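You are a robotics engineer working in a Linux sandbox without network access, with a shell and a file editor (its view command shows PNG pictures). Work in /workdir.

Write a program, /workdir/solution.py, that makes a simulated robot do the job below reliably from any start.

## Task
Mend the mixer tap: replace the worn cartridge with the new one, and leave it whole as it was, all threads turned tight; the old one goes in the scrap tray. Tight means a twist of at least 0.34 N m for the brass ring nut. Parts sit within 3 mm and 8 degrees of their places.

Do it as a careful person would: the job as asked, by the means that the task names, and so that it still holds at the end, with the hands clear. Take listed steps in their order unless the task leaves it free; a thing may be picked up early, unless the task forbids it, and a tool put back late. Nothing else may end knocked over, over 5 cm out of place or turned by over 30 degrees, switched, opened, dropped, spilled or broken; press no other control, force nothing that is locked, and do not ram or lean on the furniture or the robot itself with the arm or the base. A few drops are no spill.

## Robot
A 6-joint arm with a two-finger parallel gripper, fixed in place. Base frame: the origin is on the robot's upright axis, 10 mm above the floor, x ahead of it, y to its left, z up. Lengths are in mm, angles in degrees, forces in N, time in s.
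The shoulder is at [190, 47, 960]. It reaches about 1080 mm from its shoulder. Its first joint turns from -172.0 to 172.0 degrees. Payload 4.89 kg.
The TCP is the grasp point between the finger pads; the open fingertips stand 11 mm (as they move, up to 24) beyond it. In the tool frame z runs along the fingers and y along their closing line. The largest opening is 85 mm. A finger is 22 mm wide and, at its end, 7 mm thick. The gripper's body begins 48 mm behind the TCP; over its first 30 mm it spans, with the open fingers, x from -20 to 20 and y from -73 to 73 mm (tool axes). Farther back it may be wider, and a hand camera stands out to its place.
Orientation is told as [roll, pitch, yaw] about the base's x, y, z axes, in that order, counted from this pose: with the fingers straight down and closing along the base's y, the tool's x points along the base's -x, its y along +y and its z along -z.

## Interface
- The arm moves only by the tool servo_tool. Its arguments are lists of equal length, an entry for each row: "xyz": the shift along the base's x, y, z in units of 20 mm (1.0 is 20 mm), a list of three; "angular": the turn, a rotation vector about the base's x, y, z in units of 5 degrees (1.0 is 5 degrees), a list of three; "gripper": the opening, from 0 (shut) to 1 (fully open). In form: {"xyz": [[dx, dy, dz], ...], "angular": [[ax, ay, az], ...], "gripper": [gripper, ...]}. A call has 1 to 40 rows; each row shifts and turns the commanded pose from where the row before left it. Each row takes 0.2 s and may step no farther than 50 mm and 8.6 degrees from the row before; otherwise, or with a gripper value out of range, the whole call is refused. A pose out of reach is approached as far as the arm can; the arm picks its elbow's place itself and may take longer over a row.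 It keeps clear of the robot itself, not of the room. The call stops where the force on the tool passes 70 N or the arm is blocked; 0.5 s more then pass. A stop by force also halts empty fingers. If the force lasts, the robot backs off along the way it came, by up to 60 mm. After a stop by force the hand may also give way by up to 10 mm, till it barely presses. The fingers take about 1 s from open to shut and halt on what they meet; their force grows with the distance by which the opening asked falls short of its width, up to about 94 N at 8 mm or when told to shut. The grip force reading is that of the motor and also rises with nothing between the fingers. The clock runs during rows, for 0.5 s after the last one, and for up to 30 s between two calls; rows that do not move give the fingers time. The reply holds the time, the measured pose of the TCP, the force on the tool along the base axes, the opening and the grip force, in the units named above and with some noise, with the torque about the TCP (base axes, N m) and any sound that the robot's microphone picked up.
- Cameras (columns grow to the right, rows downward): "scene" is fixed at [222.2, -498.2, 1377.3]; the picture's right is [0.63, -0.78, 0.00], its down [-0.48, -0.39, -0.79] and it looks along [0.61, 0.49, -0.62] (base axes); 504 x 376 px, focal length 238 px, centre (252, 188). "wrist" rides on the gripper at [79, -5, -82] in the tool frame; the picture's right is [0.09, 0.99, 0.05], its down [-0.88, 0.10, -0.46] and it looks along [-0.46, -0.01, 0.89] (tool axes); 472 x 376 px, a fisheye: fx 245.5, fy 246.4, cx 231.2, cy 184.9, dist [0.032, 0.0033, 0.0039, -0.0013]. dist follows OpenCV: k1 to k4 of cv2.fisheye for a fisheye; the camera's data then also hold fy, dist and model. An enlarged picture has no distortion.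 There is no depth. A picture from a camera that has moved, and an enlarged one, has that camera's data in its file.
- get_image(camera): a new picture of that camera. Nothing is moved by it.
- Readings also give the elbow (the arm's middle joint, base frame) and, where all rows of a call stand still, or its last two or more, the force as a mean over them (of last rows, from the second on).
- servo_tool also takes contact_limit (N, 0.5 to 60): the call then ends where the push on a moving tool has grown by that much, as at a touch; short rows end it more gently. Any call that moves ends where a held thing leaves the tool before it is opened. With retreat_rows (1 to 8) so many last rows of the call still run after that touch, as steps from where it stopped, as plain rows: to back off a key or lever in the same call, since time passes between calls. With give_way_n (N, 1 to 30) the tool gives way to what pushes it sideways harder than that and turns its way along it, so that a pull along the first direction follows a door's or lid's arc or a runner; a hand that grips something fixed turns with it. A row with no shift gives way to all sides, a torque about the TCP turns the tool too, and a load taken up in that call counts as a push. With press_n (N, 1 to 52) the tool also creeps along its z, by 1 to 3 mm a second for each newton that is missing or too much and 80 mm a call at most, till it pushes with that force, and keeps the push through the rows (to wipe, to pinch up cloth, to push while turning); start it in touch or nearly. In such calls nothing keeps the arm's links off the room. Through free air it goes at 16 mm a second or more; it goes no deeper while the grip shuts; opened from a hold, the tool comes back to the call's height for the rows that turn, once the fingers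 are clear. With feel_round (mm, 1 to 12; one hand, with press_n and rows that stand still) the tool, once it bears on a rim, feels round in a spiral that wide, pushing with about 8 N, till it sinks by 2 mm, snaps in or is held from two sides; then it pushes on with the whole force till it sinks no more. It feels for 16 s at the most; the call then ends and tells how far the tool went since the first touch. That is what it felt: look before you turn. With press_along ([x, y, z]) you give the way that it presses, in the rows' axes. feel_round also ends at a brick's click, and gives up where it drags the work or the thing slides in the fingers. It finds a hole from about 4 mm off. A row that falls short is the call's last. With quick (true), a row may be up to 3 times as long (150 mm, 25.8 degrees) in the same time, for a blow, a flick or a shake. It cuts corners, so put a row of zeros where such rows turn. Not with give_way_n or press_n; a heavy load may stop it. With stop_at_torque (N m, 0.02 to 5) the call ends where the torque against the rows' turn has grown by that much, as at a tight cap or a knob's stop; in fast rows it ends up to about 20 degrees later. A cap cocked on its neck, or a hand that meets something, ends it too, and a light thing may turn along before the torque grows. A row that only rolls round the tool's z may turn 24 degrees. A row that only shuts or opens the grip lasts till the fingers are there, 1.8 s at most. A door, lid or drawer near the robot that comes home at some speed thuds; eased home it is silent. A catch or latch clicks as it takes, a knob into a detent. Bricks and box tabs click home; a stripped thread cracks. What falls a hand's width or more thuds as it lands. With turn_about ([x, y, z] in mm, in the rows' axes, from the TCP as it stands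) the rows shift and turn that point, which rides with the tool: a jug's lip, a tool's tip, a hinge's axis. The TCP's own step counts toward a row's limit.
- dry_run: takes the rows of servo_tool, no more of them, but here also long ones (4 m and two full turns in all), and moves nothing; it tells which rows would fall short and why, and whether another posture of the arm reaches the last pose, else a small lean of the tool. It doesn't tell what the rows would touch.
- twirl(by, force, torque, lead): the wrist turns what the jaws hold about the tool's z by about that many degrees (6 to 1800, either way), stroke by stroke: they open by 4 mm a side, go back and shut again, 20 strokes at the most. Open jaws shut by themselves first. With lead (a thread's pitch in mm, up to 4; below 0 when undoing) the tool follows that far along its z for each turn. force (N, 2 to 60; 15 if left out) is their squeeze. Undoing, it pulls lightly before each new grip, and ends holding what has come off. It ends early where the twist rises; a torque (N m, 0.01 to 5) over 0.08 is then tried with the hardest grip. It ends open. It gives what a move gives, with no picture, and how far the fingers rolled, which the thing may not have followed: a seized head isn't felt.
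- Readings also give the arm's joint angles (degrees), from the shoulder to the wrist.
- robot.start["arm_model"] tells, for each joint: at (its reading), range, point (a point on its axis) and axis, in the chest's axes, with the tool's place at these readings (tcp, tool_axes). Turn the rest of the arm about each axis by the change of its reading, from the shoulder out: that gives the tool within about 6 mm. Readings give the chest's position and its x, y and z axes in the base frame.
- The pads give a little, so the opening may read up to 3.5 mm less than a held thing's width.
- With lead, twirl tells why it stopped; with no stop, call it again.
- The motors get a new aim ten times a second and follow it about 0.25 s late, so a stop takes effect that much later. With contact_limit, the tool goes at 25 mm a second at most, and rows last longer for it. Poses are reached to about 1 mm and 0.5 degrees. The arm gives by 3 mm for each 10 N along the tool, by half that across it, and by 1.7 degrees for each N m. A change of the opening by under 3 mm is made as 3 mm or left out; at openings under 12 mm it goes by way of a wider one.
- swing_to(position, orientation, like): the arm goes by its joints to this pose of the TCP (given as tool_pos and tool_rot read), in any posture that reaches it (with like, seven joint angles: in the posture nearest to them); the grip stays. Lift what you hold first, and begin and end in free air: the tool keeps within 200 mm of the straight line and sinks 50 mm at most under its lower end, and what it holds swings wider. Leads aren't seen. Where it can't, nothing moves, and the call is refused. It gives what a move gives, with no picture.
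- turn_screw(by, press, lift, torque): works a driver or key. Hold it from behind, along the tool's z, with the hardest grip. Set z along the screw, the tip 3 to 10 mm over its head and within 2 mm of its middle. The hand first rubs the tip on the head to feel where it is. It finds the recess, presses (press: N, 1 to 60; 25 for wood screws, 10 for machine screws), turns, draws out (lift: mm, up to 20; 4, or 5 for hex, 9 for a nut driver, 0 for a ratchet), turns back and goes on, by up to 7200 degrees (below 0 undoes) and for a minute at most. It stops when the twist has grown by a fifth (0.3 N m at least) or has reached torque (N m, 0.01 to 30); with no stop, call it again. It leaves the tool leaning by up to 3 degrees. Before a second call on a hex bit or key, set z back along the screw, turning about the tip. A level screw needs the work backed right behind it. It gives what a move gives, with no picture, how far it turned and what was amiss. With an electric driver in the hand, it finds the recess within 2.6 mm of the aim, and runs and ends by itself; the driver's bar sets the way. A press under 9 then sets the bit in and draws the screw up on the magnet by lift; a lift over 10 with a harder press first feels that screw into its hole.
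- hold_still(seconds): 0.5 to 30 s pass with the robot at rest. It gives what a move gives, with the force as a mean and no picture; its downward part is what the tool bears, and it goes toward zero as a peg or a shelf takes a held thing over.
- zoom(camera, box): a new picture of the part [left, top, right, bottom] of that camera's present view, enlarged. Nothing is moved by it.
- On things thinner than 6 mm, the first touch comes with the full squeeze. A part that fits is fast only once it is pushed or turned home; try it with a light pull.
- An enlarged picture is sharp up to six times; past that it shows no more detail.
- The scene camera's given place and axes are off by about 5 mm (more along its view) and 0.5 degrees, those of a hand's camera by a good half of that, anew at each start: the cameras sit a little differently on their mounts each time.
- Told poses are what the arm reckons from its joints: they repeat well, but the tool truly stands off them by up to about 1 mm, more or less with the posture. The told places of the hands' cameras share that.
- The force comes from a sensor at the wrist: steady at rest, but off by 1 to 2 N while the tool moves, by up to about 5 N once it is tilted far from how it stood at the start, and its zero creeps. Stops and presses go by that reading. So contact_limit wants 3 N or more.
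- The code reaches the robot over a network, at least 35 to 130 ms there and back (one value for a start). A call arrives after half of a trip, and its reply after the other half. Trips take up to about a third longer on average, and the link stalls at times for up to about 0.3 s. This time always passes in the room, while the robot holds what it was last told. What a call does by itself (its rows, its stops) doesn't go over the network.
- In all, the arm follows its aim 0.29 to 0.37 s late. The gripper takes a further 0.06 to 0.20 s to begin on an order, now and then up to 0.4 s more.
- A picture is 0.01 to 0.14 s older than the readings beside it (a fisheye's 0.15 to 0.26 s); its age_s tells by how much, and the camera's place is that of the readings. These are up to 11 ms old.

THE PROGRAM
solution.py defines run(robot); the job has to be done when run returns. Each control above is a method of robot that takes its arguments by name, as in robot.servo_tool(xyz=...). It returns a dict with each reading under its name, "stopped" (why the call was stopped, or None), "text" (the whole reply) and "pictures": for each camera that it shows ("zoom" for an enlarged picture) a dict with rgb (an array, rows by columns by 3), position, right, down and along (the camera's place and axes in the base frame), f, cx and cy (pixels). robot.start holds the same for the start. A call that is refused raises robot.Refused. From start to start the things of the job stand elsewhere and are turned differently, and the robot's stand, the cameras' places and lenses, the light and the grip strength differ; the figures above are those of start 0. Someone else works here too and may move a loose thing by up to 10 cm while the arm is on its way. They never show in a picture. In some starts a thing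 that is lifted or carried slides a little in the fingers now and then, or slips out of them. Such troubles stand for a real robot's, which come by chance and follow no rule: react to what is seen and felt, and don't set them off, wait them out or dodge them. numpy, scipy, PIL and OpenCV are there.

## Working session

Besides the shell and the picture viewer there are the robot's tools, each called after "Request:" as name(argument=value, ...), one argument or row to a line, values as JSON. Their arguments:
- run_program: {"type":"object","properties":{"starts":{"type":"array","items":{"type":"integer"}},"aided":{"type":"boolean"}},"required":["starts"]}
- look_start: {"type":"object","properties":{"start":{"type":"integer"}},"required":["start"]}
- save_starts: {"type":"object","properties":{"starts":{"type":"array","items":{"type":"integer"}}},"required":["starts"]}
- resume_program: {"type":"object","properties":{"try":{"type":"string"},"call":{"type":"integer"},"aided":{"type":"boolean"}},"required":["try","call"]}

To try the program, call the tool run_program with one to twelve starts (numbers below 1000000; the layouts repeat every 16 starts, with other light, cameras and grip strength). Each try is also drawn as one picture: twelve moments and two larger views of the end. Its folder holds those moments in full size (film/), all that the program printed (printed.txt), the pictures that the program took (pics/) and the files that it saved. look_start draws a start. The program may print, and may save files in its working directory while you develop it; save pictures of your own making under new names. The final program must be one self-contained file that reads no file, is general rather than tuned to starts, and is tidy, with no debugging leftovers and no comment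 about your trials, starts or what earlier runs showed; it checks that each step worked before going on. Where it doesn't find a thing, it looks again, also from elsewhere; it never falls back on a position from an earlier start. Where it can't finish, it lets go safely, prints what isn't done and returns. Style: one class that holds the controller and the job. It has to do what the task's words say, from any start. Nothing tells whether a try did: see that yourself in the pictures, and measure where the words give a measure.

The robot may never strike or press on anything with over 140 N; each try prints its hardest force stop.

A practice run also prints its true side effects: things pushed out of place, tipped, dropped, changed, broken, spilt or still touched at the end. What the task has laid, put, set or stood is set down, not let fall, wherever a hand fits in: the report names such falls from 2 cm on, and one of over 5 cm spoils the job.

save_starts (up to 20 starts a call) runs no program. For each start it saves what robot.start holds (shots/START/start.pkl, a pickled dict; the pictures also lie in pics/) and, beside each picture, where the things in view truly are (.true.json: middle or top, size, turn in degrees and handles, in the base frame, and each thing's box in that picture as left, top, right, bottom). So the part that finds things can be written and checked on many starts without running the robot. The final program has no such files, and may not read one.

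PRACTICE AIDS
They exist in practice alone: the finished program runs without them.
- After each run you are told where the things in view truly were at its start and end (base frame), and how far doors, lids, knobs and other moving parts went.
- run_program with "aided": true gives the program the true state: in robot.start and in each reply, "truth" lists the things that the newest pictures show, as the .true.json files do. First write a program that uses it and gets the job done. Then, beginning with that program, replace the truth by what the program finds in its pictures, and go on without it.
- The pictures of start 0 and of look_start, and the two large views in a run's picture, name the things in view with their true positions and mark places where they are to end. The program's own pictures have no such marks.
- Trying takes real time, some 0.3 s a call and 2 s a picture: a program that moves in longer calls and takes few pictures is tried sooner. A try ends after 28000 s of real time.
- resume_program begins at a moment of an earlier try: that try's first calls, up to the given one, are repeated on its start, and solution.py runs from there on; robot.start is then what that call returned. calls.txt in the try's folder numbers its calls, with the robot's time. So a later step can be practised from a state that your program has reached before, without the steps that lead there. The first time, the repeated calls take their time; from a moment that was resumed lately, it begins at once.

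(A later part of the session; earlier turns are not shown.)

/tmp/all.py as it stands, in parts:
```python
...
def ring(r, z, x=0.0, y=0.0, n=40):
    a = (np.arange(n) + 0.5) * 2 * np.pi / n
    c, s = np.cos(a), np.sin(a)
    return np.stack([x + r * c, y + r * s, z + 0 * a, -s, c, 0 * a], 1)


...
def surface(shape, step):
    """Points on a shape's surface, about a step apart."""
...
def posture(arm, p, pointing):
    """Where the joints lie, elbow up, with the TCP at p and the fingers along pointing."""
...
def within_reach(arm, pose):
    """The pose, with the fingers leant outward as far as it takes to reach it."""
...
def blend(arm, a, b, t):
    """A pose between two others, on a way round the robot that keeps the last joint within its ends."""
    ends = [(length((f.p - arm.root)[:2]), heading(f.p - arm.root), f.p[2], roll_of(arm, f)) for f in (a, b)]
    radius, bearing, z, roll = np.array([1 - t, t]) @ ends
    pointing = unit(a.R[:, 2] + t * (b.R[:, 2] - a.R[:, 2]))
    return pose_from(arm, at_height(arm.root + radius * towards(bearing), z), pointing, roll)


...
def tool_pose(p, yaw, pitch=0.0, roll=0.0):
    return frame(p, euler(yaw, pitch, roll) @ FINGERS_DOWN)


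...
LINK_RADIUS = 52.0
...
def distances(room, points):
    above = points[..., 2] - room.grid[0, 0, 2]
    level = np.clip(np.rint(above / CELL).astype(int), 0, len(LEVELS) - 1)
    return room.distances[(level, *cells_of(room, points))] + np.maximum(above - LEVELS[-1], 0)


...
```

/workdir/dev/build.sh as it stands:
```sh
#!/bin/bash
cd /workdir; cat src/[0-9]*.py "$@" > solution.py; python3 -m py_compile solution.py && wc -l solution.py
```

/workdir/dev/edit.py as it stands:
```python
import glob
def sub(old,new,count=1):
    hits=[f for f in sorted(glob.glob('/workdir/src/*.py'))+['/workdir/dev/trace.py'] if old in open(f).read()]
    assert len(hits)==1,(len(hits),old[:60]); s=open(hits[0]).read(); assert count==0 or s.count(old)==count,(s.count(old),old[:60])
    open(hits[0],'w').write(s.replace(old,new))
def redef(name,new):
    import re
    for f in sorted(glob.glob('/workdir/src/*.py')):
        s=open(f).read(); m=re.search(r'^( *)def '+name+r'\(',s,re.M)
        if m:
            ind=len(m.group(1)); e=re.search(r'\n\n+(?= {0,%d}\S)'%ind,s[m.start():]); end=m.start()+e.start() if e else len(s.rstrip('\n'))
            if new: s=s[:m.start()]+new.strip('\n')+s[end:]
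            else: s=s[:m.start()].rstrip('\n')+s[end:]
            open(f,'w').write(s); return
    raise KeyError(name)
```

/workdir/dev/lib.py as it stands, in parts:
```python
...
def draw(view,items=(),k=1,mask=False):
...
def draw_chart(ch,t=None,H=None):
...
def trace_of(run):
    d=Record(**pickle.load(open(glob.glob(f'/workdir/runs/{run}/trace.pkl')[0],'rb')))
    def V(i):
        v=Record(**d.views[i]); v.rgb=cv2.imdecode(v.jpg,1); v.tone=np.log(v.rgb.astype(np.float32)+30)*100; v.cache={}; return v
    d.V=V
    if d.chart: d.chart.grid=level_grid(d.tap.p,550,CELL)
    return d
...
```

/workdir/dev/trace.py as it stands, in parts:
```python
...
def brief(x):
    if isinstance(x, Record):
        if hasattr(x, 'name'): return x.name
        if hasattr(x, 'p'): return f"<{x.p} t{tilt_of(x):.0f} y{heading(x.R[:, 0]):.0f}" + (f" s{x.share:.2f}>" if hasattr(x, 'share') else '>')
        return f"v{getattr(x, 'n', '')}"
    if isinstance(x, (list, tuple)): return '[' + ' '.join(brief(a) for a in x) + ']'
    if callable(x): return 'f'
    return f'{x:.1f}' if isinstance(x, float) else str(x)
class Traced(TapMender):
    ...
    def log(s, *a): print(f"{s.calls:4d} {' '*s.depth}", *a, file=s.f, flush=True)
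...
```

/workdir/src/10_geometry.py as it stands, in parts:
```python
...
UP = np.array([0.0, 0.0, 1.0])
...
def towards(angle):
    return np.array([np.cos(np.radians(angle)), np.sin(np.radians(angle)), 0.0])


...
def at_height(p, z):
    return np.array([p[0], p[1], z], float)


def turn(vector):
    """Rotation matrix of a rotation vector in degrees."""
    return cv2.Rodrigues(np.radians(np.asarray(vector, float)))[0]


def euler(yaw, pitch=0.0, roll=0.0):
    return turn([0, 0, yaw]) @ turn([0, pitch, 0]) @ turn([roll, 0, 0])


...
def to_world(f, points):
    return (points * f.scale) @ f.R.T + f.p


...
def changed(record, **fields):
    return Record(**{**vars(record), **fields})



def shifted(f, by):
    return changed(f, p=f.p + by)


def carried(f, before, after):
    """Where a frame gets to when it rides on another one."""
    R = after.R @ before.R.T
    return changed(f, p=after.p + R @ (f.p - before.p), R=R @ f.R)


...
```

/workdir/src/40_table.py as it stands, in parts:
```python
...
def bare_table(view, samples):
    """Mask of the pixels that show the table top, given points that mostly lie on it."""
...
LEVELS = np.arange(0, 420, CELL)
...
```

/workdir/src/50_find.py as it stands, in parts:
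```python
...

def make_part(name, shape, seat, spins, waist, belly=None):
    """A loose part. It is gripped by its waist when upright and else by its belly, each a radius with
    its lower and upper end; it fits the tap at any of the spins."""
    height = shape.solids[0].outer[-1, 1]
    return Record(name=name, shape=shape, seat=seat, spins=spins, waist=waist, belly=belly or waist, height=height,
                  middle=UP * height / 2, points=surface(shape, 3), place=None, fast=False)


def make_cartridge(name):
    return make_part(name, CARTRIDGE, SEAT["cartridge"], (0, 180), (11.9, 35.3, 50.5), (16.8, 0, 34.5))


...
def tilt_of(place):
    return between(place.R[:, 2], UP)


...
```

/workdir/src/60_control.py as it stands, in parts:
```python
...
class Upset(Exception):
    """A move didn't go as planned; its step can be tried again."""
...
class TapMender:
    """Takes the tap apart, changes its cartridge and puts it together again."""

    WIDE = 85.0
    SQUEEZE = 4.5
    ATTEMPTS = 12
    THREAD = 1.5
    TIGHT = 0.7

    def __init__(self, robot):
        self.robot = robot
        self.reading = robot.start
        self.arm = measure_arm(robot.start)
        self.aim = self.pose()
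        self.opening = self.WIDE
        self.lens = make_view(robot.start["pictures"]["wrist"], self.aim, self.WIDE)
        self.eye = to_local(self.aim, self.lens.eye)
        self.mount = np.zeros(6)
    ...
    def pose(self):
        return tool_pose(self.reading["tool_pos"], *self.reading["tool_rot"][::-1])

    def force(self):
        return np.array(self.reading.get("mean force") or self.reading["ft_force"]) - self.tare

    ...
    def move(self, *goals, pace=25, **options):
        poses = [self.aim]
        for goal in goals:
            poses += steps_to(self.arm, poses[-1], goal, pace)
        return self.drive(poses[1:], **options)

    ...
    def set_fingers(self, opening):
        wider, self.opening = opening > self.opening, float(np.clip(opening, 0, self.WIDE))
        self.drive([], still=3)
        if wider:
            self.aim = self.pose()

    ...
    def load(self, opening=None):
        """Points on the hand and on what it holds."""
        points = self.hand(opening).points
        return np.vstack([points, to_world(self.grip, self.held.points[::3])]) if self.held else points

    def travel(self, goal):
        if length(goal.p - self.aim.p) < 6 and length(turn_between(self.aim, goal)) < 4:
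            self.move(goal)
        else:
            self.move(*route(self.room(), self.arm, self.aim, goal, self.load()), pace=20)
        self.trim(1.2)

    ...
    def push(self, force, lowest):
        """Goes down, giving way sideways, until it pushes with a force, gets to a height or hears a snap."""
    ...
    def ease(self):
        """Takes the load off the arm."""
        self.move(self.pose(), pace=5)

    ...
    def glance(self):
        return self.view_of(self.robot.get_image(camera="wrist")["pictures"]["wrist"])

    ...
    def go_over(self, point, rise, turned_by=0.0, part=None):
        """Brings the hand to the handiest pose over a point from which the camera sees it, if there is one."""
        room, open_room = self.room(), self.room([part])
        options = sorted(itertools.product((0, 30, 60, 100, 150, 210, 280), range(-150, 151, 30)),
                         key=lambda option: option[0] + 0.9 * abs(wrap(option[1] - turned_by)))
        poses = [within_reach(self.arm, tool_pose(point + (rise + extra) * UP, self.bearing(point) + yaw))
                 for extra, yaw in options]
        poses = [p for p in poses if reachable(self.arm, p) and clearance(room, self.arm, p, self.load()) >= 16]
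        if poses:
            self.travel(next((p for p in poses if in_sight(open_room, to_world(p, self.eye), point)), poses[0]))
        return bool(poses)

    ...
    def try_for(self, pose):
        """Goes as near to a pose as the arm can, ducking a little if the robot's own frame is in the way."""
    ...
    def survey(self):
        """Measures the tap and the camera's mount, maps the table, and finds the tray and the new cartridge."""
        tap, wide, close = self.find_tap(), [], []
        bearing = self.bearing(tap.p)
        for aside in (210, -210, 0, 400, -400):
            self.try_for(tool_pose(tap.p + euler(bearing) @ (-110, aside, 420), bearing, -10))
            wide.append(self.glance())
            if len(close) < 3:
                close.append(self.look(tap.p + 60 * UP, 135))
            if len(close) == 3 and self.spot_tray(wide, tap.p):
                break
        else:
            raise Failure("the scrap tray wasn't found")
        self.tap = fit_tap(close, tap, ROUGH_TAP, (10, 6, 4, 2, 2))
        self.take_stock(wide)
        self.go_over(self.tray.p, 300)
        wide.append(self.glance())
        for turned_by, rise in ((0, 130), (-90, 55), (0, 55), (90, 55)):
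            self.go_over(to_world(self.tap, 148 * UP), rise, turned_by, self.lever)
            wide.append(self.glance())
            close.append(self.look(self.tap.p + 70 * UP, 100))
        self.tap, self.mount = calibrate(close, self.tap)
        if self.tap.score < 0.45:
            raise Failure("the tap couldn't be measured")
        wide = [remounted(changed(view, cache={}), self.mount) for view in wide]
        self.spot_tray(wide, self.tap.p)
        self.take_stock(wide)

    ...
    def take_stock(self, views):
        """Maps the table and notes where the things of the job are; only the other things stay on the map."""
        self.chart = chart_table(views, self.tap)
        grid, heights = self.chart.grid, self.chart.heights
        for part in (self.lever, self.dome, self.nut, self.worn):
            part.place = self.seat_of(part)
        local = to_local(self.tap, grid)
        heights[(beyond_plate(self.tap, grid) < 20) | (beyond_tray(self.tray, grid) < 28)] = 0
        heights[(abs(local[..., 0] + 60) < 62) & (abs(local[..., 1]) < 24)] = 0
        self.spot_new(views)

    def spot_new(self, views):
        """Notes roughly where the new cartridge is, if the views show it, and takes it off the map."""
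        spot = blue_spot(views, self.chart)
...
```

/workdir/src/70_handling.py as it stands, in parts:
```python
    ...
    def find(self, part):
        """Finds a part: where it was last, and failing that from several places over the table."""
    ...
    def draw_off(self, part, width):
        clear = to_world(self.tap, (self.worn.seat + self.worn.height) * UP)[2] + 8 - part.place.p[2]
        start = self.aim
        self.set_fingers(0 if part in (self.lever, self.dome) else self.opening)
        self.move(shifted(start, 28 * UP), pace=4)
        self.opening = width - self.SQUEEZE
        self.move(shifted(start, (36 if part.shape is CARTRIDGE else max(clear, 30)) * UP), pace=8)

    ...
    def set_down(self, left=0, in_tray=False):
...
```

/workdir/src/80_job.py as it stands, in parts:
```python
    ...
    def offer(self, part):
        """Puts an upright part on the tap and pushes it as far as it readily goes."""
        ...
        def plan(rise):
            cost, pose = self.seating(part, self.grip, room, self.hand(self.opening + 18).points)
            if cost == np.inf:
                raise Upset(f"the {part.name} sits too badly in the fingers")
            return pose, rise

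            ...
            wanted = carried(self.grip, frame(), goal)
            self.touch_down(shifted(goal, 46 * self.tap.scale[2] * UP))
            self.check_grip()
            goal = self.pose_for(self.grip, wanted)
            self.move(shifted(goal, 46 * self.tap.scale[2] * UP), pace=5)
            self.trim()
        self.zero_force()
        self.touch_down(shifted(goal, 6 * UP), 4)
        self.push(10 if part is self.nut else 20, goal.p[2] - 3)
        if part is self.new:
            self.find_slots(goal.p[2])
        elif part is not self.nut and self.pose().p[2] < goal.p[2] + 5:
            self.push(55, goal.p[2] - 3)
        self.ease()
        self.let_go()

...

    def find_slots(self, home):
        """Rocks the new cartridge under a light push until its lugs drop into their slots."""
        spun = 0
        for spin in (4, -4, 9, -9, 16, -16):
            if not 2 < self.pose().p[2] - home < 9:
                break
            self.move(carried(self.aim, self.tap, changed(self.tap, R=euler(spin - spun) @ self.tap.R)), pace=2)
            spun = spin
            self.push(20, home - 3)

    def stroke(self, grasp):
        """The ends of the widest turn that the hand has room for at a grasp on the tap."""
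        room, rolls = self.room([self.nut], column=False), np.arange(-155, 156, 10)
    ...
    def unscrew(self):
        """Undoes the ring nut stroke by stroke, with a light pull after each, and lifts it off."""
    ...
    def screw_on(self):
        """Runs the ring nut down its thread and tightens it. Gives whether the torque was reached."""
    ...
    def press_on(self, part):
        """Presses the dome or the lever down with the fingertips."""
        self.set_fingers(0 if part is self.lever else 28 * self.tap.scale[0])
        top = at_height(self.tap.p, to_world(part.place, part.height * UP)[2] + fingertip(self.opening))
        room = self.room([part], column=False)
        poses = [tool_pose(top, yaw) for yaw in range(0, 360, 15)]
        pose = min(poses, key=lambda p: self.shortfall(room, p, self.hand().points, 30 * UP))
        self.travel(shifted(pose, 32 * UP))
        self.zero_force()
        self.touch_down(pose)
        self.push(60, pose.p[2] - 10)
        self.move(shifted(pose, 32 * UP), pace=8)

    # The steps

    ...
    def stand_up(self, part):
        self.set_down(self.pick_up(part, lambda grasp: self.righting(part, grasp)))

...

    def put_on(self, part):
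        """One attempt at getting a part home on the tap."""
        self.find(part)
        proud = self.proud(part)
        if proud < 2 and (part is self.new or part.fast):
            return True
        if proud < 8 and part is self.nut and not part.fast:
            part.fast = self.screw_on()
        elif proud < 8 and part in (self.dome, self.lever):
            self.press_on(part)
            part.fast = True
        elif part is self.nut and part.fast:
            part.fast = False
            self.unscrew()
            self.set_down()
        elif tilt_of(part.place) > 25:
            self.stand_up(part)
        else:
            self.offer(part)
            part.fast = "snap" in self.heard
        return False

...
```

Request:
run_program(
  starts=[2,3,8,10,11,12,13,14,15,16,17,20],
  aided=true,
)

```text
start 2: the program ran to its end; ended at 894 s after 417 calls; force stops 0; side effects: none; picture: runs/020_start2/film.png
truly, at the start (base frame, mm): new cartridge middle [848.0, -347.0, 776.0], turned -172.0 degrees; chrome dome middle [728.0, -351.0, 839.0], turned -91.0 degrees; tap lever middle [694.0, -350.0, 883.0], turned -91.0 degrees; scrap top [720.0, -43.0, 741.0], turned -82.0 degrees
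truly, at the end (base frame, mm): chrome dome middle [728.0, -351.0, 839.0], turned -90.0 degrees; tap lever middle [694.0, -350.0, 883.0], turned -91.0 degrees; worn cartridge middle [723.0, -42.0, 780.0], turned -90.0 degrees; scrap top [720.0, -43.0, 741.0], turned -82.0 degrees; scrap tray middle [720.0, -43.0, 751.0], turned -82.0 degrees; leaflet middle [1041.0, -367.0, 874.0], turned -101.0 degrees
Trying again: the ring nut has been moved
The tap is mended.
calls 417 pics 94 real 779

start 3: the program ran to its end; ended at 1058 s after 611 calls; force stops 0; side effects: none; picture: runs/020_start3/film.png
truly, at the start (base frame, mm): new cartridge middle [28.0, -814.0, 872.0], turned 175.0 degrees; chrome dome middle [195.0, -736.0, 934.0], turned -140.0 degrees; tap lever middle [173.0, -710.0, 978.0], turned -140.0 degrees; scrap top [405.0, -557.0, 836.0], turned -180.0 degrees
truly, at the end (base frame, mm): new cartridge middle [195.0, -736.0, 960.0], turned -140.0 degrees; brass ring nut middle [154.0, -576.0, 847.0], turned -39.0 degrees; chrome dome middle [15.0, -697.0, 854.0], turned -150.0 degrees; tap lever middle [225.0, -537.0, 850.0], turned -134.0 degrees; worn cartridge middle [409.0, -556.0, 876.0], turned -137.0 degrees; scrap top [405.0, -557.0, 836.0], turned -180.0 degrees; leaflet middle [336.0, -908.0, 978.0], turned -140.0 degrees; scrap tray middle [405.0, -557.0, 847.0], turned -180.0 degrees
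Trying again: stopped in row 9: the held thing left the tool; the commanded pose is now the measured one
Stopped: it didn't work in several attempts. Not done: fitting the new cartridge, fitting the ring nut, fitting the dome, fitting the lever, the last look into the tray.
calls 611 pics 105 real 865

start 8: the program ran to its end; ended at 838 s after 389 calls; force stops 0; side effects: none; picture: runs/020_start8/film.png
truly, at the start (base frame, mm): new cartridge middle [856.0, -470.0, 798.0], turned 158.0 degrees; chrome dome middle [821.0, -303.0, 851.0], turned -93.0 degrees; tap lever middle [792.0, -302.0, 888.0], turned -93.0 degrees; scrap top [741.0, -24.0, 768.0], turned -56.0 degrees; scrap tray middle [741.0, -24.0, 778.0], turned -56.0 degrees
truly, at the end (base frame, mm): chrome dome middle [821.0, -303.0, 851.0], turned -90.0 degrees; tap lever middle [792.0, -301.0, 888.0], turned -94.0 degrees; worn cartridge middle [743.0, -24.0, 802.0], turned -82.0 degrees; scrap top [741.0, -24.0, 768.0], turned -56.0 degrees; scrap tray middle [741.0, -24.0, 778.0], turned -56.0 degrees; leaflet middle [1111.0, -301.0, 888.0], turned -80.0 degrees
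The tap is mended.
calls 389 pics 83 real 737

start 10: the program ran to its end; ended at 824 s after 413 calls; force stops 0; side effects: none; picture: runs/020_start10/film.png
truly, at the start (base frame, mm): new cartridge middle [848.0, -200.0, 693.0], turned -166.0 degrees; chrome dome middle [793.0, -101.0, 747.0], turned -87.0 degrees; tap lever middle [762.0, -103.0, 786.0], turned -87.0 degrees; scrap top [630.0, 16.0, 662.0], turned -87.0 degrees; scrap tray middle [630.0, 16.0, 672.0], turned -87.0 degrees
truly, at the end (base frame, mm): chrome dome middle [793.0, -101.0, 747.0], turned -86.0 degrees; tap lever middle [762.0, -102.0, 786.0], turned -88.0 degrees; worn cartridge middle [631.0, 18.0, 697.0], turned -76.0 degrees; scrap top [630.0, 16.0, 662.0], turned -87.0 degrees; scrap tray middle [630.0, 16.0, 672.0], turned -87.0 degrees; warm light bulb box middle [770.0, -345.0, 707.0], turned -115.0 degrees; leaflet middle [1036.0, -124.0, 777.0], turned -101.0 degrees
The tap is mended.
calls 413 pics 89 real 727

start 11: the program ran to its end; ended at 1354 s after 640 calls; force stops 0; side effects: none; picture: runs/020_start11/film.png
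truly, at the start (base frame, mm): new cartridge middle [785.0, -380.0, 819.0], turned 99.0 degrees; chrome dome middle [821.0, -234.0, 879.0], turned -93.0 degrees; tap lever middle [788.0, -232.0, 922.0], turned -93.0 degrees; scrap top [716.0, 47.0, 784.0], turned -48.0 degrees; scrap tray middle [716.0, 47.0, 794.0], turned -48.0 degrees
truly, at the end (base frame, mm): chrome dome middle [821.0, -234.0, 879.0], turned -89.0 degrees; tap lever middle [788.0, -233.0, 922.0], turned -92.0 degrees; worn cartridge middle [719.0, 48.0, 823.0], turned -89.0 degrees; scrap top [716.0, 47.0, 784.0], turned -48.0 degrees; scrap tray middle [716.0, 47.0, 794.0], turned -48.0 degrees; tropical insect spray can middle [920.0, -532.0, 859.0], turned 56.0 degrees
Trying again: stopped in row 9: the held thing left the tool; the commanded pose is now the measured one
Trying again: stopped in row 8: the held thing left the tool; the commanded pose is now the measured one
Trying again: stopped in row 8: the held thing left the tool; the commanded pose is now the measured one
Trying again: stopped in row 8: the held thing left the tool; the commanded pose is now the measured one
Trying again: stopped in row 8: the held thing left the tool; the commanded pose is now the measured one
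Trying again: stopped in row 8: the held thing left the tool; the commanded pose is now the measured one
Trying again: stopped in row 7: the held thing left the tool; the commanded pose is now the measured one
Trying again: stopped in row 7: the held thing left the tool; the commanded pose is now the measured one
Trying again: stopped in row 8: the held thing left the tool; the commanded pose is now the measured one
Trying again: stopped in row 8: the held thing left the tool; the commanded pose is now the measured one
The tap is mended.
calls 640 pics 139 real 1065

start 12: the program ran to its end; ended at 839 s after 387 calls; force stops 0; side effects: none; picture: runs/020_start12/film.png
truly, at the start (base frame, mm): new cartridge middle [816.0, -418.0, 843.0], turned 163.0 degrees; chrome dome middle [788.0, -321.0, 903.0], turned -86.0 degrees; tap lever middle [755.0, -324.0, 945.0], turned -86.0 degrees; scrap top [766.0, -77.0, 809.0], turned -109.0 degrees; scrap tray middle [766.0, -77.0, 820.0], turned -109.0 degrees
truly, at the end (base frame, mm): chrome dome middle [788.0, -321.0, 903.0], turned -86.0 degrees; tap lever middle [755.0, -323.0, 945.0], turned -87.0 degrees; worn cartridge middle [768.0, -74.0, 847.0], turned -76.0 degrees; scrap top [766.0, -77.0, 809.0], turned -109.0 degrees; sage refill soap bottle middle [697.0, -557.0, 916.0], turned 140.0 degrees; scrap tray middle [766.0, -77.0, 820.0], turned -109.0 degrees; leaflet middle [1037.0, -249.0, 953.0], turned -93.0 degrees
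The tap is mended.
calls 387 pics 83 real 755

start 13: the program ran to its end; ended at 266 s after 121 calls; force stops 0; side effects: none; picture: runs/020_start13/film.png
truly, at the start (base frame, mm): new cartridge middle [453.0, -510.0, 764.0], turned -58.0 degrees; chrome dome middle [689.0, -446.0, 820.0], turned -174.0 degrees; tap lever middle [686.0, -415.0, 860.0], turned -174.0 degrees; scrap top [854.0, -346.0, 732.0], turned -150.0 degrees; sage refill soap bottle middle [403.0, -298.0, 830.0], turned 48.0 degrees
truly, at the end (base frame, mm): new cartridge middle [453.0, -510.0, 764.0], turned -58.0 degrees; brass ring nut middle [689.0, -446.0, 819.0], turned -174.0 degrees; chrome dome middle [304.0, -794.0, 747.0], turned 141.0 degrees; tap lever middle [348.0, -654.0, 744.0], turned 151.0 degrees; worn cartridge middle [689.0, -446.0, 827.0], turned -174.0 degrees; scrap top [854.0, -346.0, 732.0], turned -150.0 degrees; sage refill soap bottle middle [403.0, -298.0, 830.0], turned 48.0 degrees; leaflet middle [626.0, -678.0, 854.0], turned 174.0 degrees; scrap tray middle [854.0, -346.0, 742.0], turned -150.0 degrees
Trying again: stopped in row 13: the held thing left the tool; the commanded pose is now the measured one
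Stopped: there is no room to turn the ring nut. Not done: taking off the ring nut, scrapping the worn cartridge, fitting the new cartridge, fitting the ring nut, fitting the dome, fitting the lever, the last look into the tray.
calls 121 pics 41 real 241

start 14: the program ran to its end; ended at 831 s after 392 calls; force stops 0; side effects: none; picture: runs/020_start14/film.png
truly, at the start (base frame, mm): new cartridge middle [606.0, -545.0, 754.0], turned -12.0 degrees; chrome dome middle [722.0, -296.0, 806.0], turned -90.0 degrees; tap lever middle [692.0, -296.0, 842.0], turned -90.0 degrees; scrap top [613.0, -169.0, 725.0], turned -71.0 degrees
truly, at the end (base frame, mm): chrome dome middle [722.0, -296.0, 806.0], turned -93.0 degrees; tap lever middle [692.0, -296.0, 842.0], turned -91.0 degrees; worn cartridge middle [613.0, -169.0, 758.0], turned -58.0 degrees; scrap top [613.0, -169.0, 725.0], turned -71.0 degrees; scrap tray middle [613.0, -169.0, 735.0], turned -71.0 degrees; mint foot cream tube middle [756.0, -533.0, 782.0], turned 173.0 degrees; leaflet middle [1006.0, -278.0, 851.0], turned -99.0 degrees; warm light bulb box middle [733.0, 93.0, 770.0], turned 92.0 degrees
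Trying again: stopped in row 15: the held thing left the tool; the commanded pose is now the measured one
Trying again: stopped in row 7: the held thing left the tool; the commanded pose is now the measured one
The tap is mended.
calls 392 pics 97 real 758

start 15: the program ran to its end; ended at 760 s after 363 calls; force stops 0; side effects: none; picture: runs/020_start15/film.png
truly, at the start (base frame, mm): new cartridge middle [774.0, -302.0, 720.0], turned 25.0 degrees; chrome dome middle [771.0, -157.0, 776.0], turned -87.0 degrees; tap lever middle [739.0, -159.0, 815.0], turned -87.0 degrees; scrap top [711.0, 86.0, 689.0], turned -68.0 degrees
truly, at the end (base frame, mm): chrome dome middle [771.0, -157.0, 776.0], turned -87.0 degrees; tap lever middle [739.0, -158.0, 815.0], turned -88.0 degrees; worn cartridge middle [713.0, 88.0, 724.0], turned -73.0 degrees; scrap top [711.0, 86.0, 689.0], turned -68.0 degrees; scrap tray middle [711.0, 86.0, 698.0], turned -68.0 degrees; leaflet middle [1012.0, -157.0, 809.0], turned -104.0 degrees
The tap is mended.
calls 363 pics 81 real 683

start 16: the program ran to its end; ended at 816 s after 380 calls; force stops 0; side effects: none; picture: runs/020_start16/film.png
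truly, at the start (base frame, mm): new cartridge middle [933.0, -264.0, 788.0], turned -32.0 degrees; chrome dome middle [888.0, -180.0, 844.0], turned -86.0 degrees; tap lever middle [857.0, -182.0, 883.0], turned -86.0 degrees; scrap top [815.0, 5.0, 756.0], turned -78.0 degrees
truly, at the end (base frame, mm): chrome dome middle [888.0, -180.0, 844.0], turned -88.0 degrees; tap lever middle [857.0, -182.0, 883.0], turned -86.0 degrees; worn cartridge middle [815.0, 9.0, 792.0], turned -70.0 degrees; scrap top [815.0, 5.0, 756.0], turned -78.0 degrees; scrap tray middle [815.0, 5.0, 766.0], turned -78.0 degrees; enamel toothpaste tube middle [835.0, -423.0, 829.0], turned -65.0 degrees; leaflet middle [1138.0, -80.0, 870.0], turned -93.0 degrees
The tap is mended.
calls 380 pics 83 real 724

start 17: the program ran to its end; ended at 261 s after 131 calls; force stops 0; side effects: none; picture: runs/020_start17/film.png
truly, at the start (base frame, mm): new cartridge middle [888.0, -405.0, 706.0], turned 177.0 degrees; chrome dome middle [868.0, -277.0, 759.0], turned -90.0 degrees; tap lever middle [839.0, -277.0, 797.0], turned -90.0 degrees; scrap top [819.0, -58.0, 676.0], turned -53.0 degrees; mint foot cream tube middle [688.0, -311.0, 735.0], turned -71.0 degrees
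truly, at the end (base frame, mm): new cartridge middle [888.0, -405.0, 706.0], turned 177.0 degrees; chrome dome middle [868.0, -277.0, 759.0], turned -90.0 degrees; tap lever middle [839.0, -277.0, 797.0], turned -90.0 degrees; scrap top [819.0, -58.0, 676.0], turned -53.0 degrees; mint foot cream tube middle [688.0, -311.0, 735.0], turned -71.0 degrees; scrap tray middle [819.0, -58.0, 686.0], turned -53.0 degrees; leaflet middle [1099.0, -182.0, 794.0], turned -76.0 degrees
Trying again: there is no room to grasp the lever
Trying again: there is no room to grasp the lever
Trying again: there is no room to grasp the lever
Trying again: there is no room to grasp the lever
Trying again: there is no room to grasp the lever
Trying again: there is no room to grasp the lever
Trying again: there is no room to grasp the lever
Trying again: there is no room to grasp the lever
Trying again: there is no room to grasp the lever
Trying again: there is no room to grasp the lever
Trying again: there is no room to grasp the lever
Trying again: there is no room to grasp the lever
Stopped: it didn't work in several attempts. Not done: taking off the lever, taking off the dome, taking off the ring nut, scrapping the worn cartridge, fitting the new cartridge, fitting the ring nut, fitting the dome, fitting the lever, the last look into the tray.
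calls 131 pics 41 real 226

start 20: the program ran to its end; ended at 1160 s after 652 calls; force stops 0; side effects: none; picture: runs/020_start20/film.png
truly, at the start (base frame, mm): new cartridge middle [708.0, 91.0, 692.0], turned -11.0 degrees; chrome dome middle [667.0, 307.0, 751.0], turned -47.0 degrees; tap lever middle [644.0, 286.0, 793.0], turned -47.0 degrees; scrap top [482.0, 443.0, 658.0], turned -35.0 degrees; scrap tray middle [482.0, 443.0, 667.0], turned -35.0 degrees
truly, at the end (base frame, mm): new cartridge middle [667.0, 308.0, 771.0], turned -46.0 degrees; brass ring nut middle [711.0, 171.0, 668.0], turned 147.0 degrees; chrome dome middle [633.0, 493.0, 675.0], turned -60.0 degrees; tap lever middle [581.0, 141.0, 672.0], turned -89.0 degrees; worn cartridge middle [481.0, 447.0, 696.0], turned -38.0 degrees; scrap top [482.0, 443.0, 658.0], turned -35.0 degrees; tropical insect spray can middle [789.0, 209.0, 724.0], turned 17.0 degrees; scrap tray middle [482.0, 443.0, 667.0], turned -35.0 degrees; leaflet middle [909.0, 390.0, 776.0], turned -38.0 degrees
Stopped: it didn't work in several attempts. Not done: fitting the new cartridge, fitting the ring nut, fitting the dome, fitting the lever, the last look into the tray.
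calls 652 pics 106 real 997
```

```bash
cd /workdir; for s in 3 20; do echo == $s; awk '/put_on new/{n++} n>=1 && n<=2' runs/020_start$s/log.txt | cut -c1-160 | grep -v -E 'search_|find new|put_on' | head -48; done
```

```text
== 3
 253    = inspect new cartridge True <[  26.9 -813.3  829.2] t0 y84 s0.80> v46 ERR [-1.1  0.7 -3.1] tilt 0/0 yaw -1
 253   = proud inf
 253   offer new cartridge
 253    pick_up new cartridge f
 253     = choose_grasp [<[  26.9 -813.3  894.1] t180 y129> 16 None]
 255     = recheck new cartridge True <[  27.3 -813.1  829.9] t0 y85 s0.86> v48 ERR [-0.7  0.9 -2.4] tilt 0/0 yaw -0
 257     = touch_down 1.5
 258     . [  26.6 -814.   894.6] off [-0.7 -0.9  0.5] F [-0.1 -0.3  3.8] T [0.16, -0.18, -0.01] g 26.4 17.0 
 260     = check_grip new cartridge 1.3 <[  26.6 -813.9  842.3] t0 y85 s0.78> v49 ERR [-0.4  0.3 -2. ] tilt 0/0 yaw 0
 261    . [  88.1 -792.2  970.4] off [-106.5  -55.9  -34.6] F [-1.3  0.6  0.9] T [0.0, -0.34, 0.0] g 21.6 0.1 stopped in row 9: the held thing left the tool; th
 261    !! offer stopped in row 9: the held thing left the tool; the commanded pose is now the measured one
 261  recover
 270    = inspect new cartridge True <[  62.7 -799.4  830.5] t0 y106 s0.78> v50 ERR [-1.3  0.6 -1.8] tilt 0/0 yaw 0
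 270   = proud inf
 270   offer new cartridge
 270    pick_up new cartridge f
 270     = choose_grasp [<[  62.7 -799.4  895.4] t180 y76> 16 None]
 272     = recheck new cartridge True <[  62.7 -799.5  830.4] t0 y106 s0.88> v52 ERR [-1.3  0.5 -1.9] tilt 0/0 yaw 0
 274     = touch_down 1.2
 277     = check_grip new cartridge 1.0 <[  62.8 -799.9  843.9] t0 y106 s0.83> v53 ERR [-0.9 -0.  -2.4] tilt 0/0 yaw -0
 280    = check_grip new cartridge 0.8 <[ 194.4 -735.5  939.8] t0 y130 s0.78> v54 ERR [-0.8  0.3 -2.5] tilt 0/0 yaw -0
 283     . [ 193.6 -735.9  982.8] off [-0.1 -0.1 11.3] F [-0.3 -0.6  0.4] T [0.14, -0.07, -0.06] g 25.9 18.6 stopped in row 12: the force on the tool changed by
 284     . [ 193.6 -735.9  982.8] off [-0.1 -0.1 11.3] F [ 0.1 -0.4  0.6] T [0.08, -0.25, 0.07] g 25.9 19.3 stopped in row 3: the force on the tool changed by a
 284    = touch_down 11.3
 285    . [ 193.7 -735.8  982.8] off [0.1 0.1 3.5] F [-0.3  0.7  6.3] T [0.22, -0.39, -0.03] g 25.9 18.9 
 286    . [ 193.8 -735.7  982.7] off [0.2 0.2 6.9] F [-0.3  1.8 13.7] T [0.24, -0.37, -0.03] g 25.9 18.5 
 287    . [ 193.9 -735.7  982.7] off [0.3 0.2 8.8] F [-0.1  2.6 17.5] T [0.27, -0.35, -0.05] g 25.9 18.9 
 288    . [ 194.  -735.7  982.7] off [ 0.4 -0.   9.8] F [-0.1  3.  19.3] T [0.27, -0.3, -0.05] g 25.9 18.5 
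 289    . [ 194.  -735.7  982.6] off [ 0.4 -0.3 10.7] F [ 0.   3.3 21.1] T [0.29, -0.28, -0.05] g 25.9 19.2 
 289    find_slots 965.5
== 20
 233    = inspect new cartridge True <[708.1  90.  655.3] t0 y79 s0.77> v46 ERR [ 0.1 -1.   0.9] tilt 0/0 yaw -0
 233   = proud inf
 233   offer new cartridge
 233    pick_up new cartridge f
 233     = choose_grasp [<[708.1  90.  718.3] t180 y-131> 16 None]
 235     = recheck new cartridge True <[708.2  90.  656.3] t0 y80 s0.89> v48 ERR [ 0.2 -1.   1.9] tilt 0/0 yaw 1
 237     = touch_down 0.7
 240     = check_grip new cartridge 1.1 <[708.7  90.2 669.5] t1 y80 s0.78> v49 ERR [-0.5 -1.3  1.1] tilt 1/0 yaw 1
 242    = check_grip new cartridge 1.3 <[665.5 305.7 759.9] t1 y43 s0.72> v50 ERR [ 0.3 -1.2  0.5] tilt 1/1 yaw -0
 247     . [666.8 306.2 802.3] off [ 0.  -0.1 10.1] F [-0.2  0.8  1.2] T [0.07, -0.02, -0.02] g 24.0 21.7 stopped in row 12: the force on the tool changed by as
 248     . [666.8 306.2 802.3] off [ 0.  -0.1 10.1] F [-0.1  0.4  1.8] T [0.12, 0.04, -0.04] g 24.0 21.7 stopped in row 3: the force on the tool changed by as m
 248    = touch_down 10.1
 249    . [666.8 306.3 802.3] off [0.  0.1 3.5] F [-2.   0.1  7.6] T [0.06, 0.02, 0.01] g 24.0 22.0 
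 250    . [667.1 306.4 802. ] off [0.3 0.2 6.7] F [-3.5 -0.3 15.2] T [-0.05, 0.15, 0.0] g 24.0 22.5 
 251    . [667.7 306.4 800.8] off [1.2 0.2 6.9] F [-2.2 -0.8 15.5] T [-0.1, 0.16, 0.01] g 24.0 22.4 
 252    . [667.6 306.9 800.1] off [1.3 0.8 7.6] F [-0.9 -1.3 15.7] T [-0.02, 0.18, 0.0] g 24.0 22.3 
 253    . [667.4 306.4 798.5] off [1.1 0.3 7.3] F [-0.   0.4 16.4] T [0.07, 0.13, 0.03] g 24.0 22.5 
 254    . [667.5 306.6 797.5] off [1.2 0.5 7.4] F [-1.1 -0.2 16.6] T [0.05, -0.1, 0.02] g 24.0 21.9 
 255    . [667.5 306.6 797. ] off [1.2 0.5 7.9] F [-1.2  0.6 16.6] T [-0.02, -0.05, 0.05] g 24.0 21.7 
 256    . [667.5 306.5 797. ] off [1.2 0.4 9. ] F [-2.   0.4 19.6] T [0.12, -0.02, 0.01] g 24.0 22.1 
 257    . [667.5 306.5 797. ] off [ 1.3  0.3 10. ] F [-2.6  0.2 21.9] T [0.08, -0.02, 0.02] g 24.0 22.3 
 257    find_slots 786.2
 266    = inspect new cartridge True <[667.7 306.2 733. ] t0 y43 s0.79> v51 ERR [ 0.7 -0.8 -0.4] tilt 0/0 yaw 0
 266   = proud 10.2
 266   offer new cartridge
 266    pick_up new cartridge f
 266     = choose_grasp [<[667.7 306.2 796. ] t180 y-167> 16 None]
 268     = recheck new cartridge True <[667.  306.2 734.1] t0 y43 s0.90> v53 ERR [ 0.  -0.8  0.7] tilt 0/0 yaw 0
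 269     = touch_down 0.9
 274     = check_grip new cartridge 1.0 <[667.6 306.2 769.4] t0 y43 s0.68> v54 ERR [-0.2 -1.7  1. ] tilt 0/0 yaw -0
 276    = check_grip new cartridge 0.4 <[666.2 307.4 759.9] t0 y43 s0.70> v55 ERR [ 0.4 -0.8  0.5] tilt 0/1 yaw -1
 280     . [666.7 305.8 806.1] off [ 0.2 -0.3 15.6] F [0.2 0.2 0.3] T [0.07, 0.05, -0.01] g 24.0 23.6 stopped in row 9: the force on the tool changed by as much
 281     . [666.6 305.9 800.7] off [ 0.1 -0.2 10.2] F [-0.5  0.6  1. ] T [-0.02, -0.09, 0.07] g 24.0 23.0 stopped in row 6: the force on the tool changed by as 
 281    = touch_down 10.2
 282    . [666.6 305.9 800.7] off [0.  0.  3.5] F [-1.8 -0.2  7.5] T [-0.03, 0.07, 0.02] g 24.0 23.3 
 283    . [666.7 305.9 800.7] off [0.1 0.  7. ] F [-3.8 -0.8 15.8] T [-0.05, 0.19, 0.0] g 24.0 23.3 
 284    . [666.8 306.2 800.4] off [0.5 0.4 8. ] F [-3.8  0.3 17.7] T [0.07, 0.13, 0.0] g 24.0 23.2 
 285    . [666.9 306.2 799. ] off [0.9 0.3 7.6] F [-3.6  1.  17.9] T [0.13, 0.11, 0.01] g 24.0 23.3 
 286    . [666.6 306.1 797.9] off [0.9 0.2 7.5] F [-1.5  0.8 16.9] T [0.05, 0.02, 0.0] g 24.0 23.5 
 287    . [666.6 306.1 797.9] off [0.9 0.2 8.5] F [-1.3  0.7 16.9] T [0.05, 0.04, -0.01] g 24.0 23.2 
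 288    . [666.7 306.2 796.6] off [1.  0.3 8.2] F [-1.1  0.7 16.9] T [0.04, 0.02, -0.01] g 24.0 23.3 
 289    . [666.5 306.  795.3] off [0.8 0.1 7.9] F [-1.1  1.1 16.4] T [0.01, 0.02, 0.0] g 24.0 23.7 
 290    . [666.5 306.  795. ] off [0.8 0.1 8.7] F [-1.9  0.7 18.4] T [0.06, 0.01, -0.04] g 24.0 23.2 
 291    . [666.5 306.  794.9] off [ 1.  -0.   9.6] F [-2.6  0.5 21.1] T [-0.02, 0.02, -0.02] g 24.0 23.5 
 291    find_slots 784.5
```

```bash
cd /workdir && for s in 11 14 13 3; do echo == $s; grep -B3 -A1 'left the tool' runs/020_start$s/log.txt | grep -E 'left the tool|recheck|check_grip' | grep -v '!!' | cut -c1-150 | head -12; done
```

```text
== 11
 160    = recheck worn cartridge True <[ 821.3 -234.7  852. ] t0 y-2 s0.80> v41 ERR [ 0.3 -0.7  3.8] tilt 0/0 yaw 1
 164    . [ 821.8 -234.4  944.8] off [0.4 0.1 1.1] F [ 0.3 -0.4  1.1] T [0.05, -0.04, 0.02] g 21.3 0.0 stopped in row 9: the held thing left the tool;
 178    = recheck worn cartridge True <[ 820.7 -234.2  852.8] t0 y-2 s0.81> v45 ERR [-0.3 -0.2  3.5] tilt 0/1 yaw 1
 182    . [ 820.9 -234.   945.8] off [-0.2  0.5  2.1] F [0.3 0.4 0.5] T [-0.06, -0.08, 0.0] g 20.9 0.0 stopped in row 8: the held thing left the tool;
 196    = recheck worn cartridge True <[ 820.7 -234.   853.4] t0 y-2 s0.82> v49 ERR [-0.3 -0.   4.2] tilt 0/1 yaw 0
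 200    . [ 822.1 -234.4  948.2] off [ 0.9 -0.2  3.3] F [ 0.7 -0.6  0.6] T [0.08, 0.01, 0.0] g 20.9 0.1 stopped in row 8: the held thing left the tool
 213    = recheck worn cartridge True <[ 821.1 -234.   855.9] t0 y-1 s0.82> v53 ERR [0.1 0.  3.7] tilt 0/1 yaw 0
 217    . [ 821.1 -234.8  948.3] off [-0.  -0.6  0.4] F [0.6 0.1 0.7] T [-0.02, -0.01, 0.02] g 21.3 0.0 stopped in row 8: the held thing left the tool
 231    = recheck worn cartridge True <[ 820.6 -234.2  856.8] t0 y-1 s0.82> v57 ERR [-0.4 -0.2  4.6] tilt 0/1 yaw 0
 235    . [ 821.5 -234.4  951.7] off [ 0.6 -0.1  3.2] F [ 0.1 -0.2  0.9] T [0.01, -0.08, 0.0] g 20.9 0.0 stopped in row 8: the held thing left the too
 249    = recheck worn cartridge True <[ 821.  -234.1  858.9] t0 y0 s0.83> v61 ERR [ 0.  -0.1  3.7] tilt 0/1 yaw -1
 253    . [ 821.3 -233.5  953.3] off [-0.   0.5  2.6] F [ 0.6 -0.5  0.7] T [0.05, -0.01, 0.02] g 20.9 0.0 stopped in row 8: the held thing left the to
== 14
 116    = check_grip ring nut 1.6 <[ 721.4 -294.1  853.5] t0 y1 s0.84> v33 ERR [-0.7  1.9  0.2] tilt 0/1 yaw 3
 117    . [ 838.9 -191.3  778.3] off [-8.7 -9.5 13.7] F [ 0.3 -0.5  0.7] T [0.02, 0.0, -0.01] g 40.0 0.1 stopped in row 15: the held thing left the to
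 176     = recheck new cartridge True <[ 605.7 -544.6  721.6] t0 y78 s0.87> v51 ERR [-0.3  0.4  0.5] tilt 0/0 yaw 0
 181     = check_grip new cartridge 0.7 <[ 605.9 -544.9  735.9] t0 y78 s0.83> v52 ERR [0.1 0.1 0.9] tilt 0/0 yaw 0
 182    . [ 648.5 -478.9  824.1] off [ -73.6 -183.1  -47.9] F [-0.8 -0.5 -0. ] T [0.04, -0.14, 0.0] g 18.8 0.0 stopped in row 7: the held thing left t
== 13
  73    = check_grip dome 0.5 <[ 688.8 -445.9  871.5] t1 y-84 s0.82> v27 ERR [-0.3  0.3  0.7] tilt 1/0 yaw 0
  75    . [ 329.8 -780.5  845.9] off [ 6.3  2.1 74.2] F [ 0.8 -1.5 -0.9] T [0.23, 0.1, 0.0] g 46.3 0.1 stopped in row 13: the held thing left the tool
== 3
 260     = check_grip new cartridge 1.3 <[  26.6 -813.9  842.3] t0 y85 s0.78> v49 ERR [-0.4  0.3 -2. ] tilt 0/0 yaw 0
 261    . [  88.1 -792.2  970.4] off [-106.5  -55.9  -34.6] F [-1.3  0.6  0.9] T [0.0, -0.34, 0.0] g 21.6 0.1 stopped in row 9: the held thing left th
```

```bash
cd /workdir && cat > /tmp/c.py <<'E'
exec(open('/workdir/dev/lib.py').read())
ims=[]
for s in (13,17):
    d=trace_of(f'020_start{s}'); tap=d.tap
    samples = to_world(tap, np.vstack([ring(r, 0, n=60)[:, :3] for r in (105, 125, 150, 200, 260)]))
    row=[cv2.resize(draw_chart(d.chart,d.truth),(376,376),interpolation=cv2.INTER_AREA)]
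    for i in (2,4,8):
        v=d.V(i); im=draw(v); m=bare_table(v,samples); im[m>0,1]=im[m>0,1]*0.8; row.append(im)
    ims.append(np.hstack(row))
cv2.imwrite('/tmp/a.png',np.vstack(ims))
E
python3 /tmp/c.py
```

```text
(no output)
```

View /tmp/a.png

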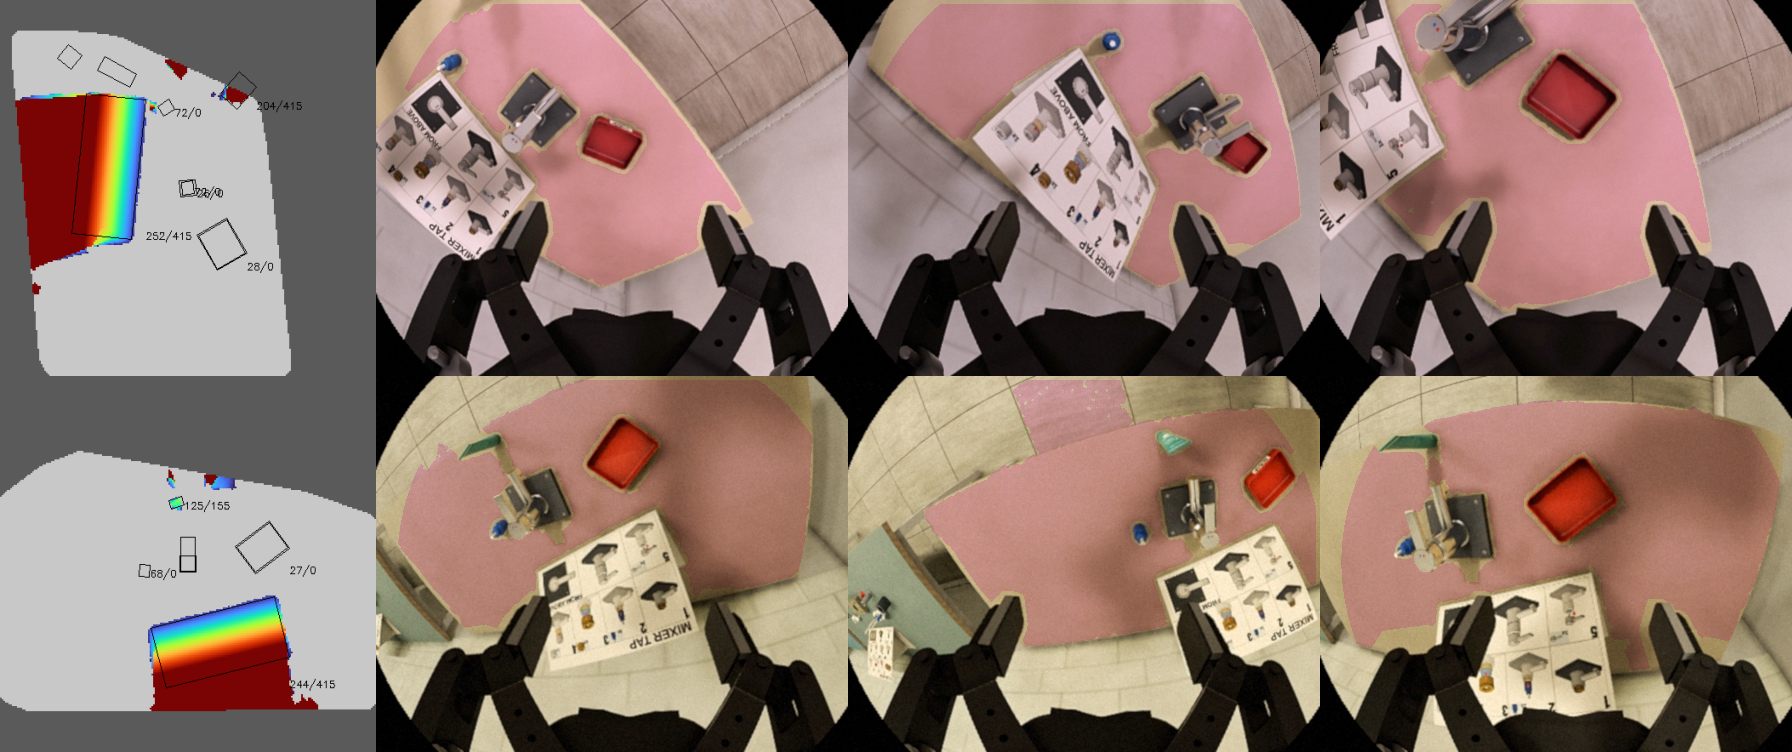

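```bash
cd /workdir && cat > /tmp/e.py <<'E'
exec(open('/workdir/dev/edit.py').read())
sub('''        for aside in (210, -210, 0, 400, -400):
            self.try_for(tool_pose(tap.p + euler(bearing) @ (-110, aside, 420), bearing, -10))
''','''        for angle in (bearing - 26, bearing + 26):
            self.try_for(tool_pose(at_height(self.arm.root + 350 * towards(angle), tap.p[2] + 440), angle))
            wide.append(self.glance())
        for aside in (210, -210, 0, 400, -400):
            self.try_for(tool_pose(tap.p + euler(bearing) @ (-110, aside, 440), bearing, -10))
''')
sub('''        heights[(abs(local[..., 0] + 60) < 62) & (abs(local[..., 1]) < 24)] = 0
''','''        heights[(abs(local[..., 0] + 60) < 62) & (abs(local[..., 1]) < 24)] = 0
        for link in links_of(self.arm, tool_pose(self.nut.place.p, 0)):
            unseen = (heights == LEVELS[-1]) & (np.linalg.norm((grid - link)[..., :2], axis=2) < LINK_RADIUS + 25)
            heights[unseen] = link[2] - self.tap.p[2] - LINK_RADIUS - 25
''')
redef('clearance','''
def links_of(arm, pose):
    """Points along the arm, from the hand's flange to the elbow."""
    joints = posture(arm, pose.p, pose.R[:, 2])
    chain = np.array([joints.head, joints.neck, joints.wrist, (joints.wrist + joints.elbow) / 2, joints.elbow])
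    return (chain[:-1, None] + np.diff(chain, axis=0)[:, None] * np.arange(0, 1, 0.25)[:, None]).reshape(-1, 3)


def clearance(room, arm, pose, points):
    """How near the arm's links, and points that ride on the tool, come to the things on the table."""
    links, points, table = links_of(arm, pose), to_world(pose, points), room.grid[0, 0, 2]
    if points[:, 2].min() < table - 1 or links[:, 2].min() < table + LINK_RADIUS + 10:
        return -10.0
    return min(distances(room, points).min(), distances(room, links).min() - LINK_RADIUS)
''')
sub("self.set_fingers(0 if part in (self.lever, self.dome) else self.opening)","self.set_fingers(self.opening if part is self.nut else 0)")
sub('''        self.push(10 if part is self.nut else 20, goal.p[2] - 3)
        if part is self.new:
            self.find_slots(goal.p[2])
        elif part is not self.nut and self.pose().p[2] < goal.p[2] + 5:
            self.push(55, goal.p[2] - 3)
''','''        self.push(10, goal.p[2] - 3)
        if self.pose().p[2] - goal.p[2] < part.fit and part is not self.nut and "snap" not in self.heard:
            self.set_fingers(0)
            self.push(self.FIRM, goal.p[2] - 3)
        if part is self.new:
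            self.find_slots(goal.p[2])
''')
sub("self.push(60, pose.p[2] - 10)","self.push(self.FIRM, pose.p[2] - self.proud(part) - 5)")
sub("    TIGHT = 0.7\n","    TIGHT = 0.7\n    FIRM = 58\n")
redef('find_slots','''
    def find_slots(self, home):
        """Turns the new cartridge a little either way while its lugs stand on the rim beside their slots."""
        spun = 0
        for spin in (4, -4, 9, -9):
            if not 2.5 < self.pose().p[2] - home < 8:
                break
            self.ease()
            self.move(carried(self.aim, self.tap, changed(self.tap, R=euler(spin - spun) @ self.tap.R)), pace=2)
            spun = spin
            self.push(self.FIRM, home - 3)
''')
sub('''"""Presses the dome or the lever down with the fingertips."""
        self.set_fingers(0 if part is self.lever else 28 * self.tap.scale[0])''','''"""Presses a part home with the fingertips."""
        self.set_fingers(28 * self.tap.scale[0] if part is self.dome else 0)''')
sub('''def make_part(name, shape, seat, spins, waist, belly=None):
    """A loose part. It is gripped by its waist when upright and else by its belly, each a radius with
    its lower and upper end; it fits the tap at any of the spins."""''','''def make_part(name, shape, seat, spins, waist, belly=None, fit=8):
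    """A loose part. It is gripped by its waist when upright and else by its belly, each a radius with its
    lower and upper end. It goes on the tap at any of the spins, and begins to bind that fit (mm) short of home."""''')
sub("points=surface(shape, 3), place=None, fast=False)","points=surface(shape, 3), fit=fit, place=None, fast=False)")
sub("(11.9, 35.3, 50.5), (16.8, 0, 34.5))","(11.9, 35.3, 50.5), (16.8, 0, 34.5), 21)")
redef('put_on','''
    def put_on(self, part):
        """One attempt at getting a part home on the tap."""
        self.find(part)
        proud = self.proud(part)
        if proud < (2.8 if part.fast else 1.5 if part is self.new else -np.inf):
            return True
        if proud < part.fit and not part.fast:
            part.fast = self.screw_on() if part is self.nut else self.press_on(part)
        elif part is self.nut and part.fast:
            part.fast = False
            self.unscrew()
            self.set_down()
        elif tilt_of(part.place) > 25:
            self.stand_up(part)
        else:
            part.fast = False
            self.offer(part)
            part.fast = "snap" in self.heard
        return False
''')
sub('''        self.move(shifted(pose, 32 * UP), pace=8)

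    # The steps''','''        home = "snap" in self.heard or self.force()[2] > self.FIRM
        self.move(shifted(pose, 32 * UP), pace=8)
        return home

    # The steps''')
sub('"""Presses a part home with the fingertips."""','"""Presses a part down with the fingertips. Gives whether it snapped in or withstood the whole push."""')
E
python3 /tmp/e.py && cat > dev/drop.py <<'E'


# ---- dev: the fingers open once in mid-carry for some parts, to practise picking fallen parts up
class Dropper(Traced):
    def __init__(s, robot):
        super().__init__(robot); s.rng = np.random.default_rng(int(robot.start['pictures']['wrist']['rgb'].sum())); s.n = 0
        s.when = set(s.rng.choice(9, DROPS, replace=False).tolist()); s.log('drops at', s.when)
    def carry(s, plan):
        s.n += 1
        if s.n - 1 in s.when:
            goal, rise = plan(); t = s.rng.uniform(0.3, 0.75); mid = blend(s.arm, s.aim, goal, t)
            mid = changed(mid, p=at_height(mid.p, s.tap.p[2] + s.rng.uniform(70, 130)), R=turn(towards(s.rng.uniform(0, 360)) * s.rng.uniform(10, 45)) @ mid.R)
            room = s.room()
            while clearance(room, s.arm, mid, s.load()) < 20: mid = shifted(mid, 10 * UP)
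            s.travel(within_reach(s.arm, mid)); o = s.opening; s.log('DROP', s.held.name, brief(s.aim))
            s.set_fingers(o + 25); s.set_fingers(o); raise Upset('test drop of the ' + s.held.name)
        return super().carry(plan)
DROPS = 3
Traced = Dropper
E
dev/build.sh dev/trace.py
```

```text
1912 solution.py
```

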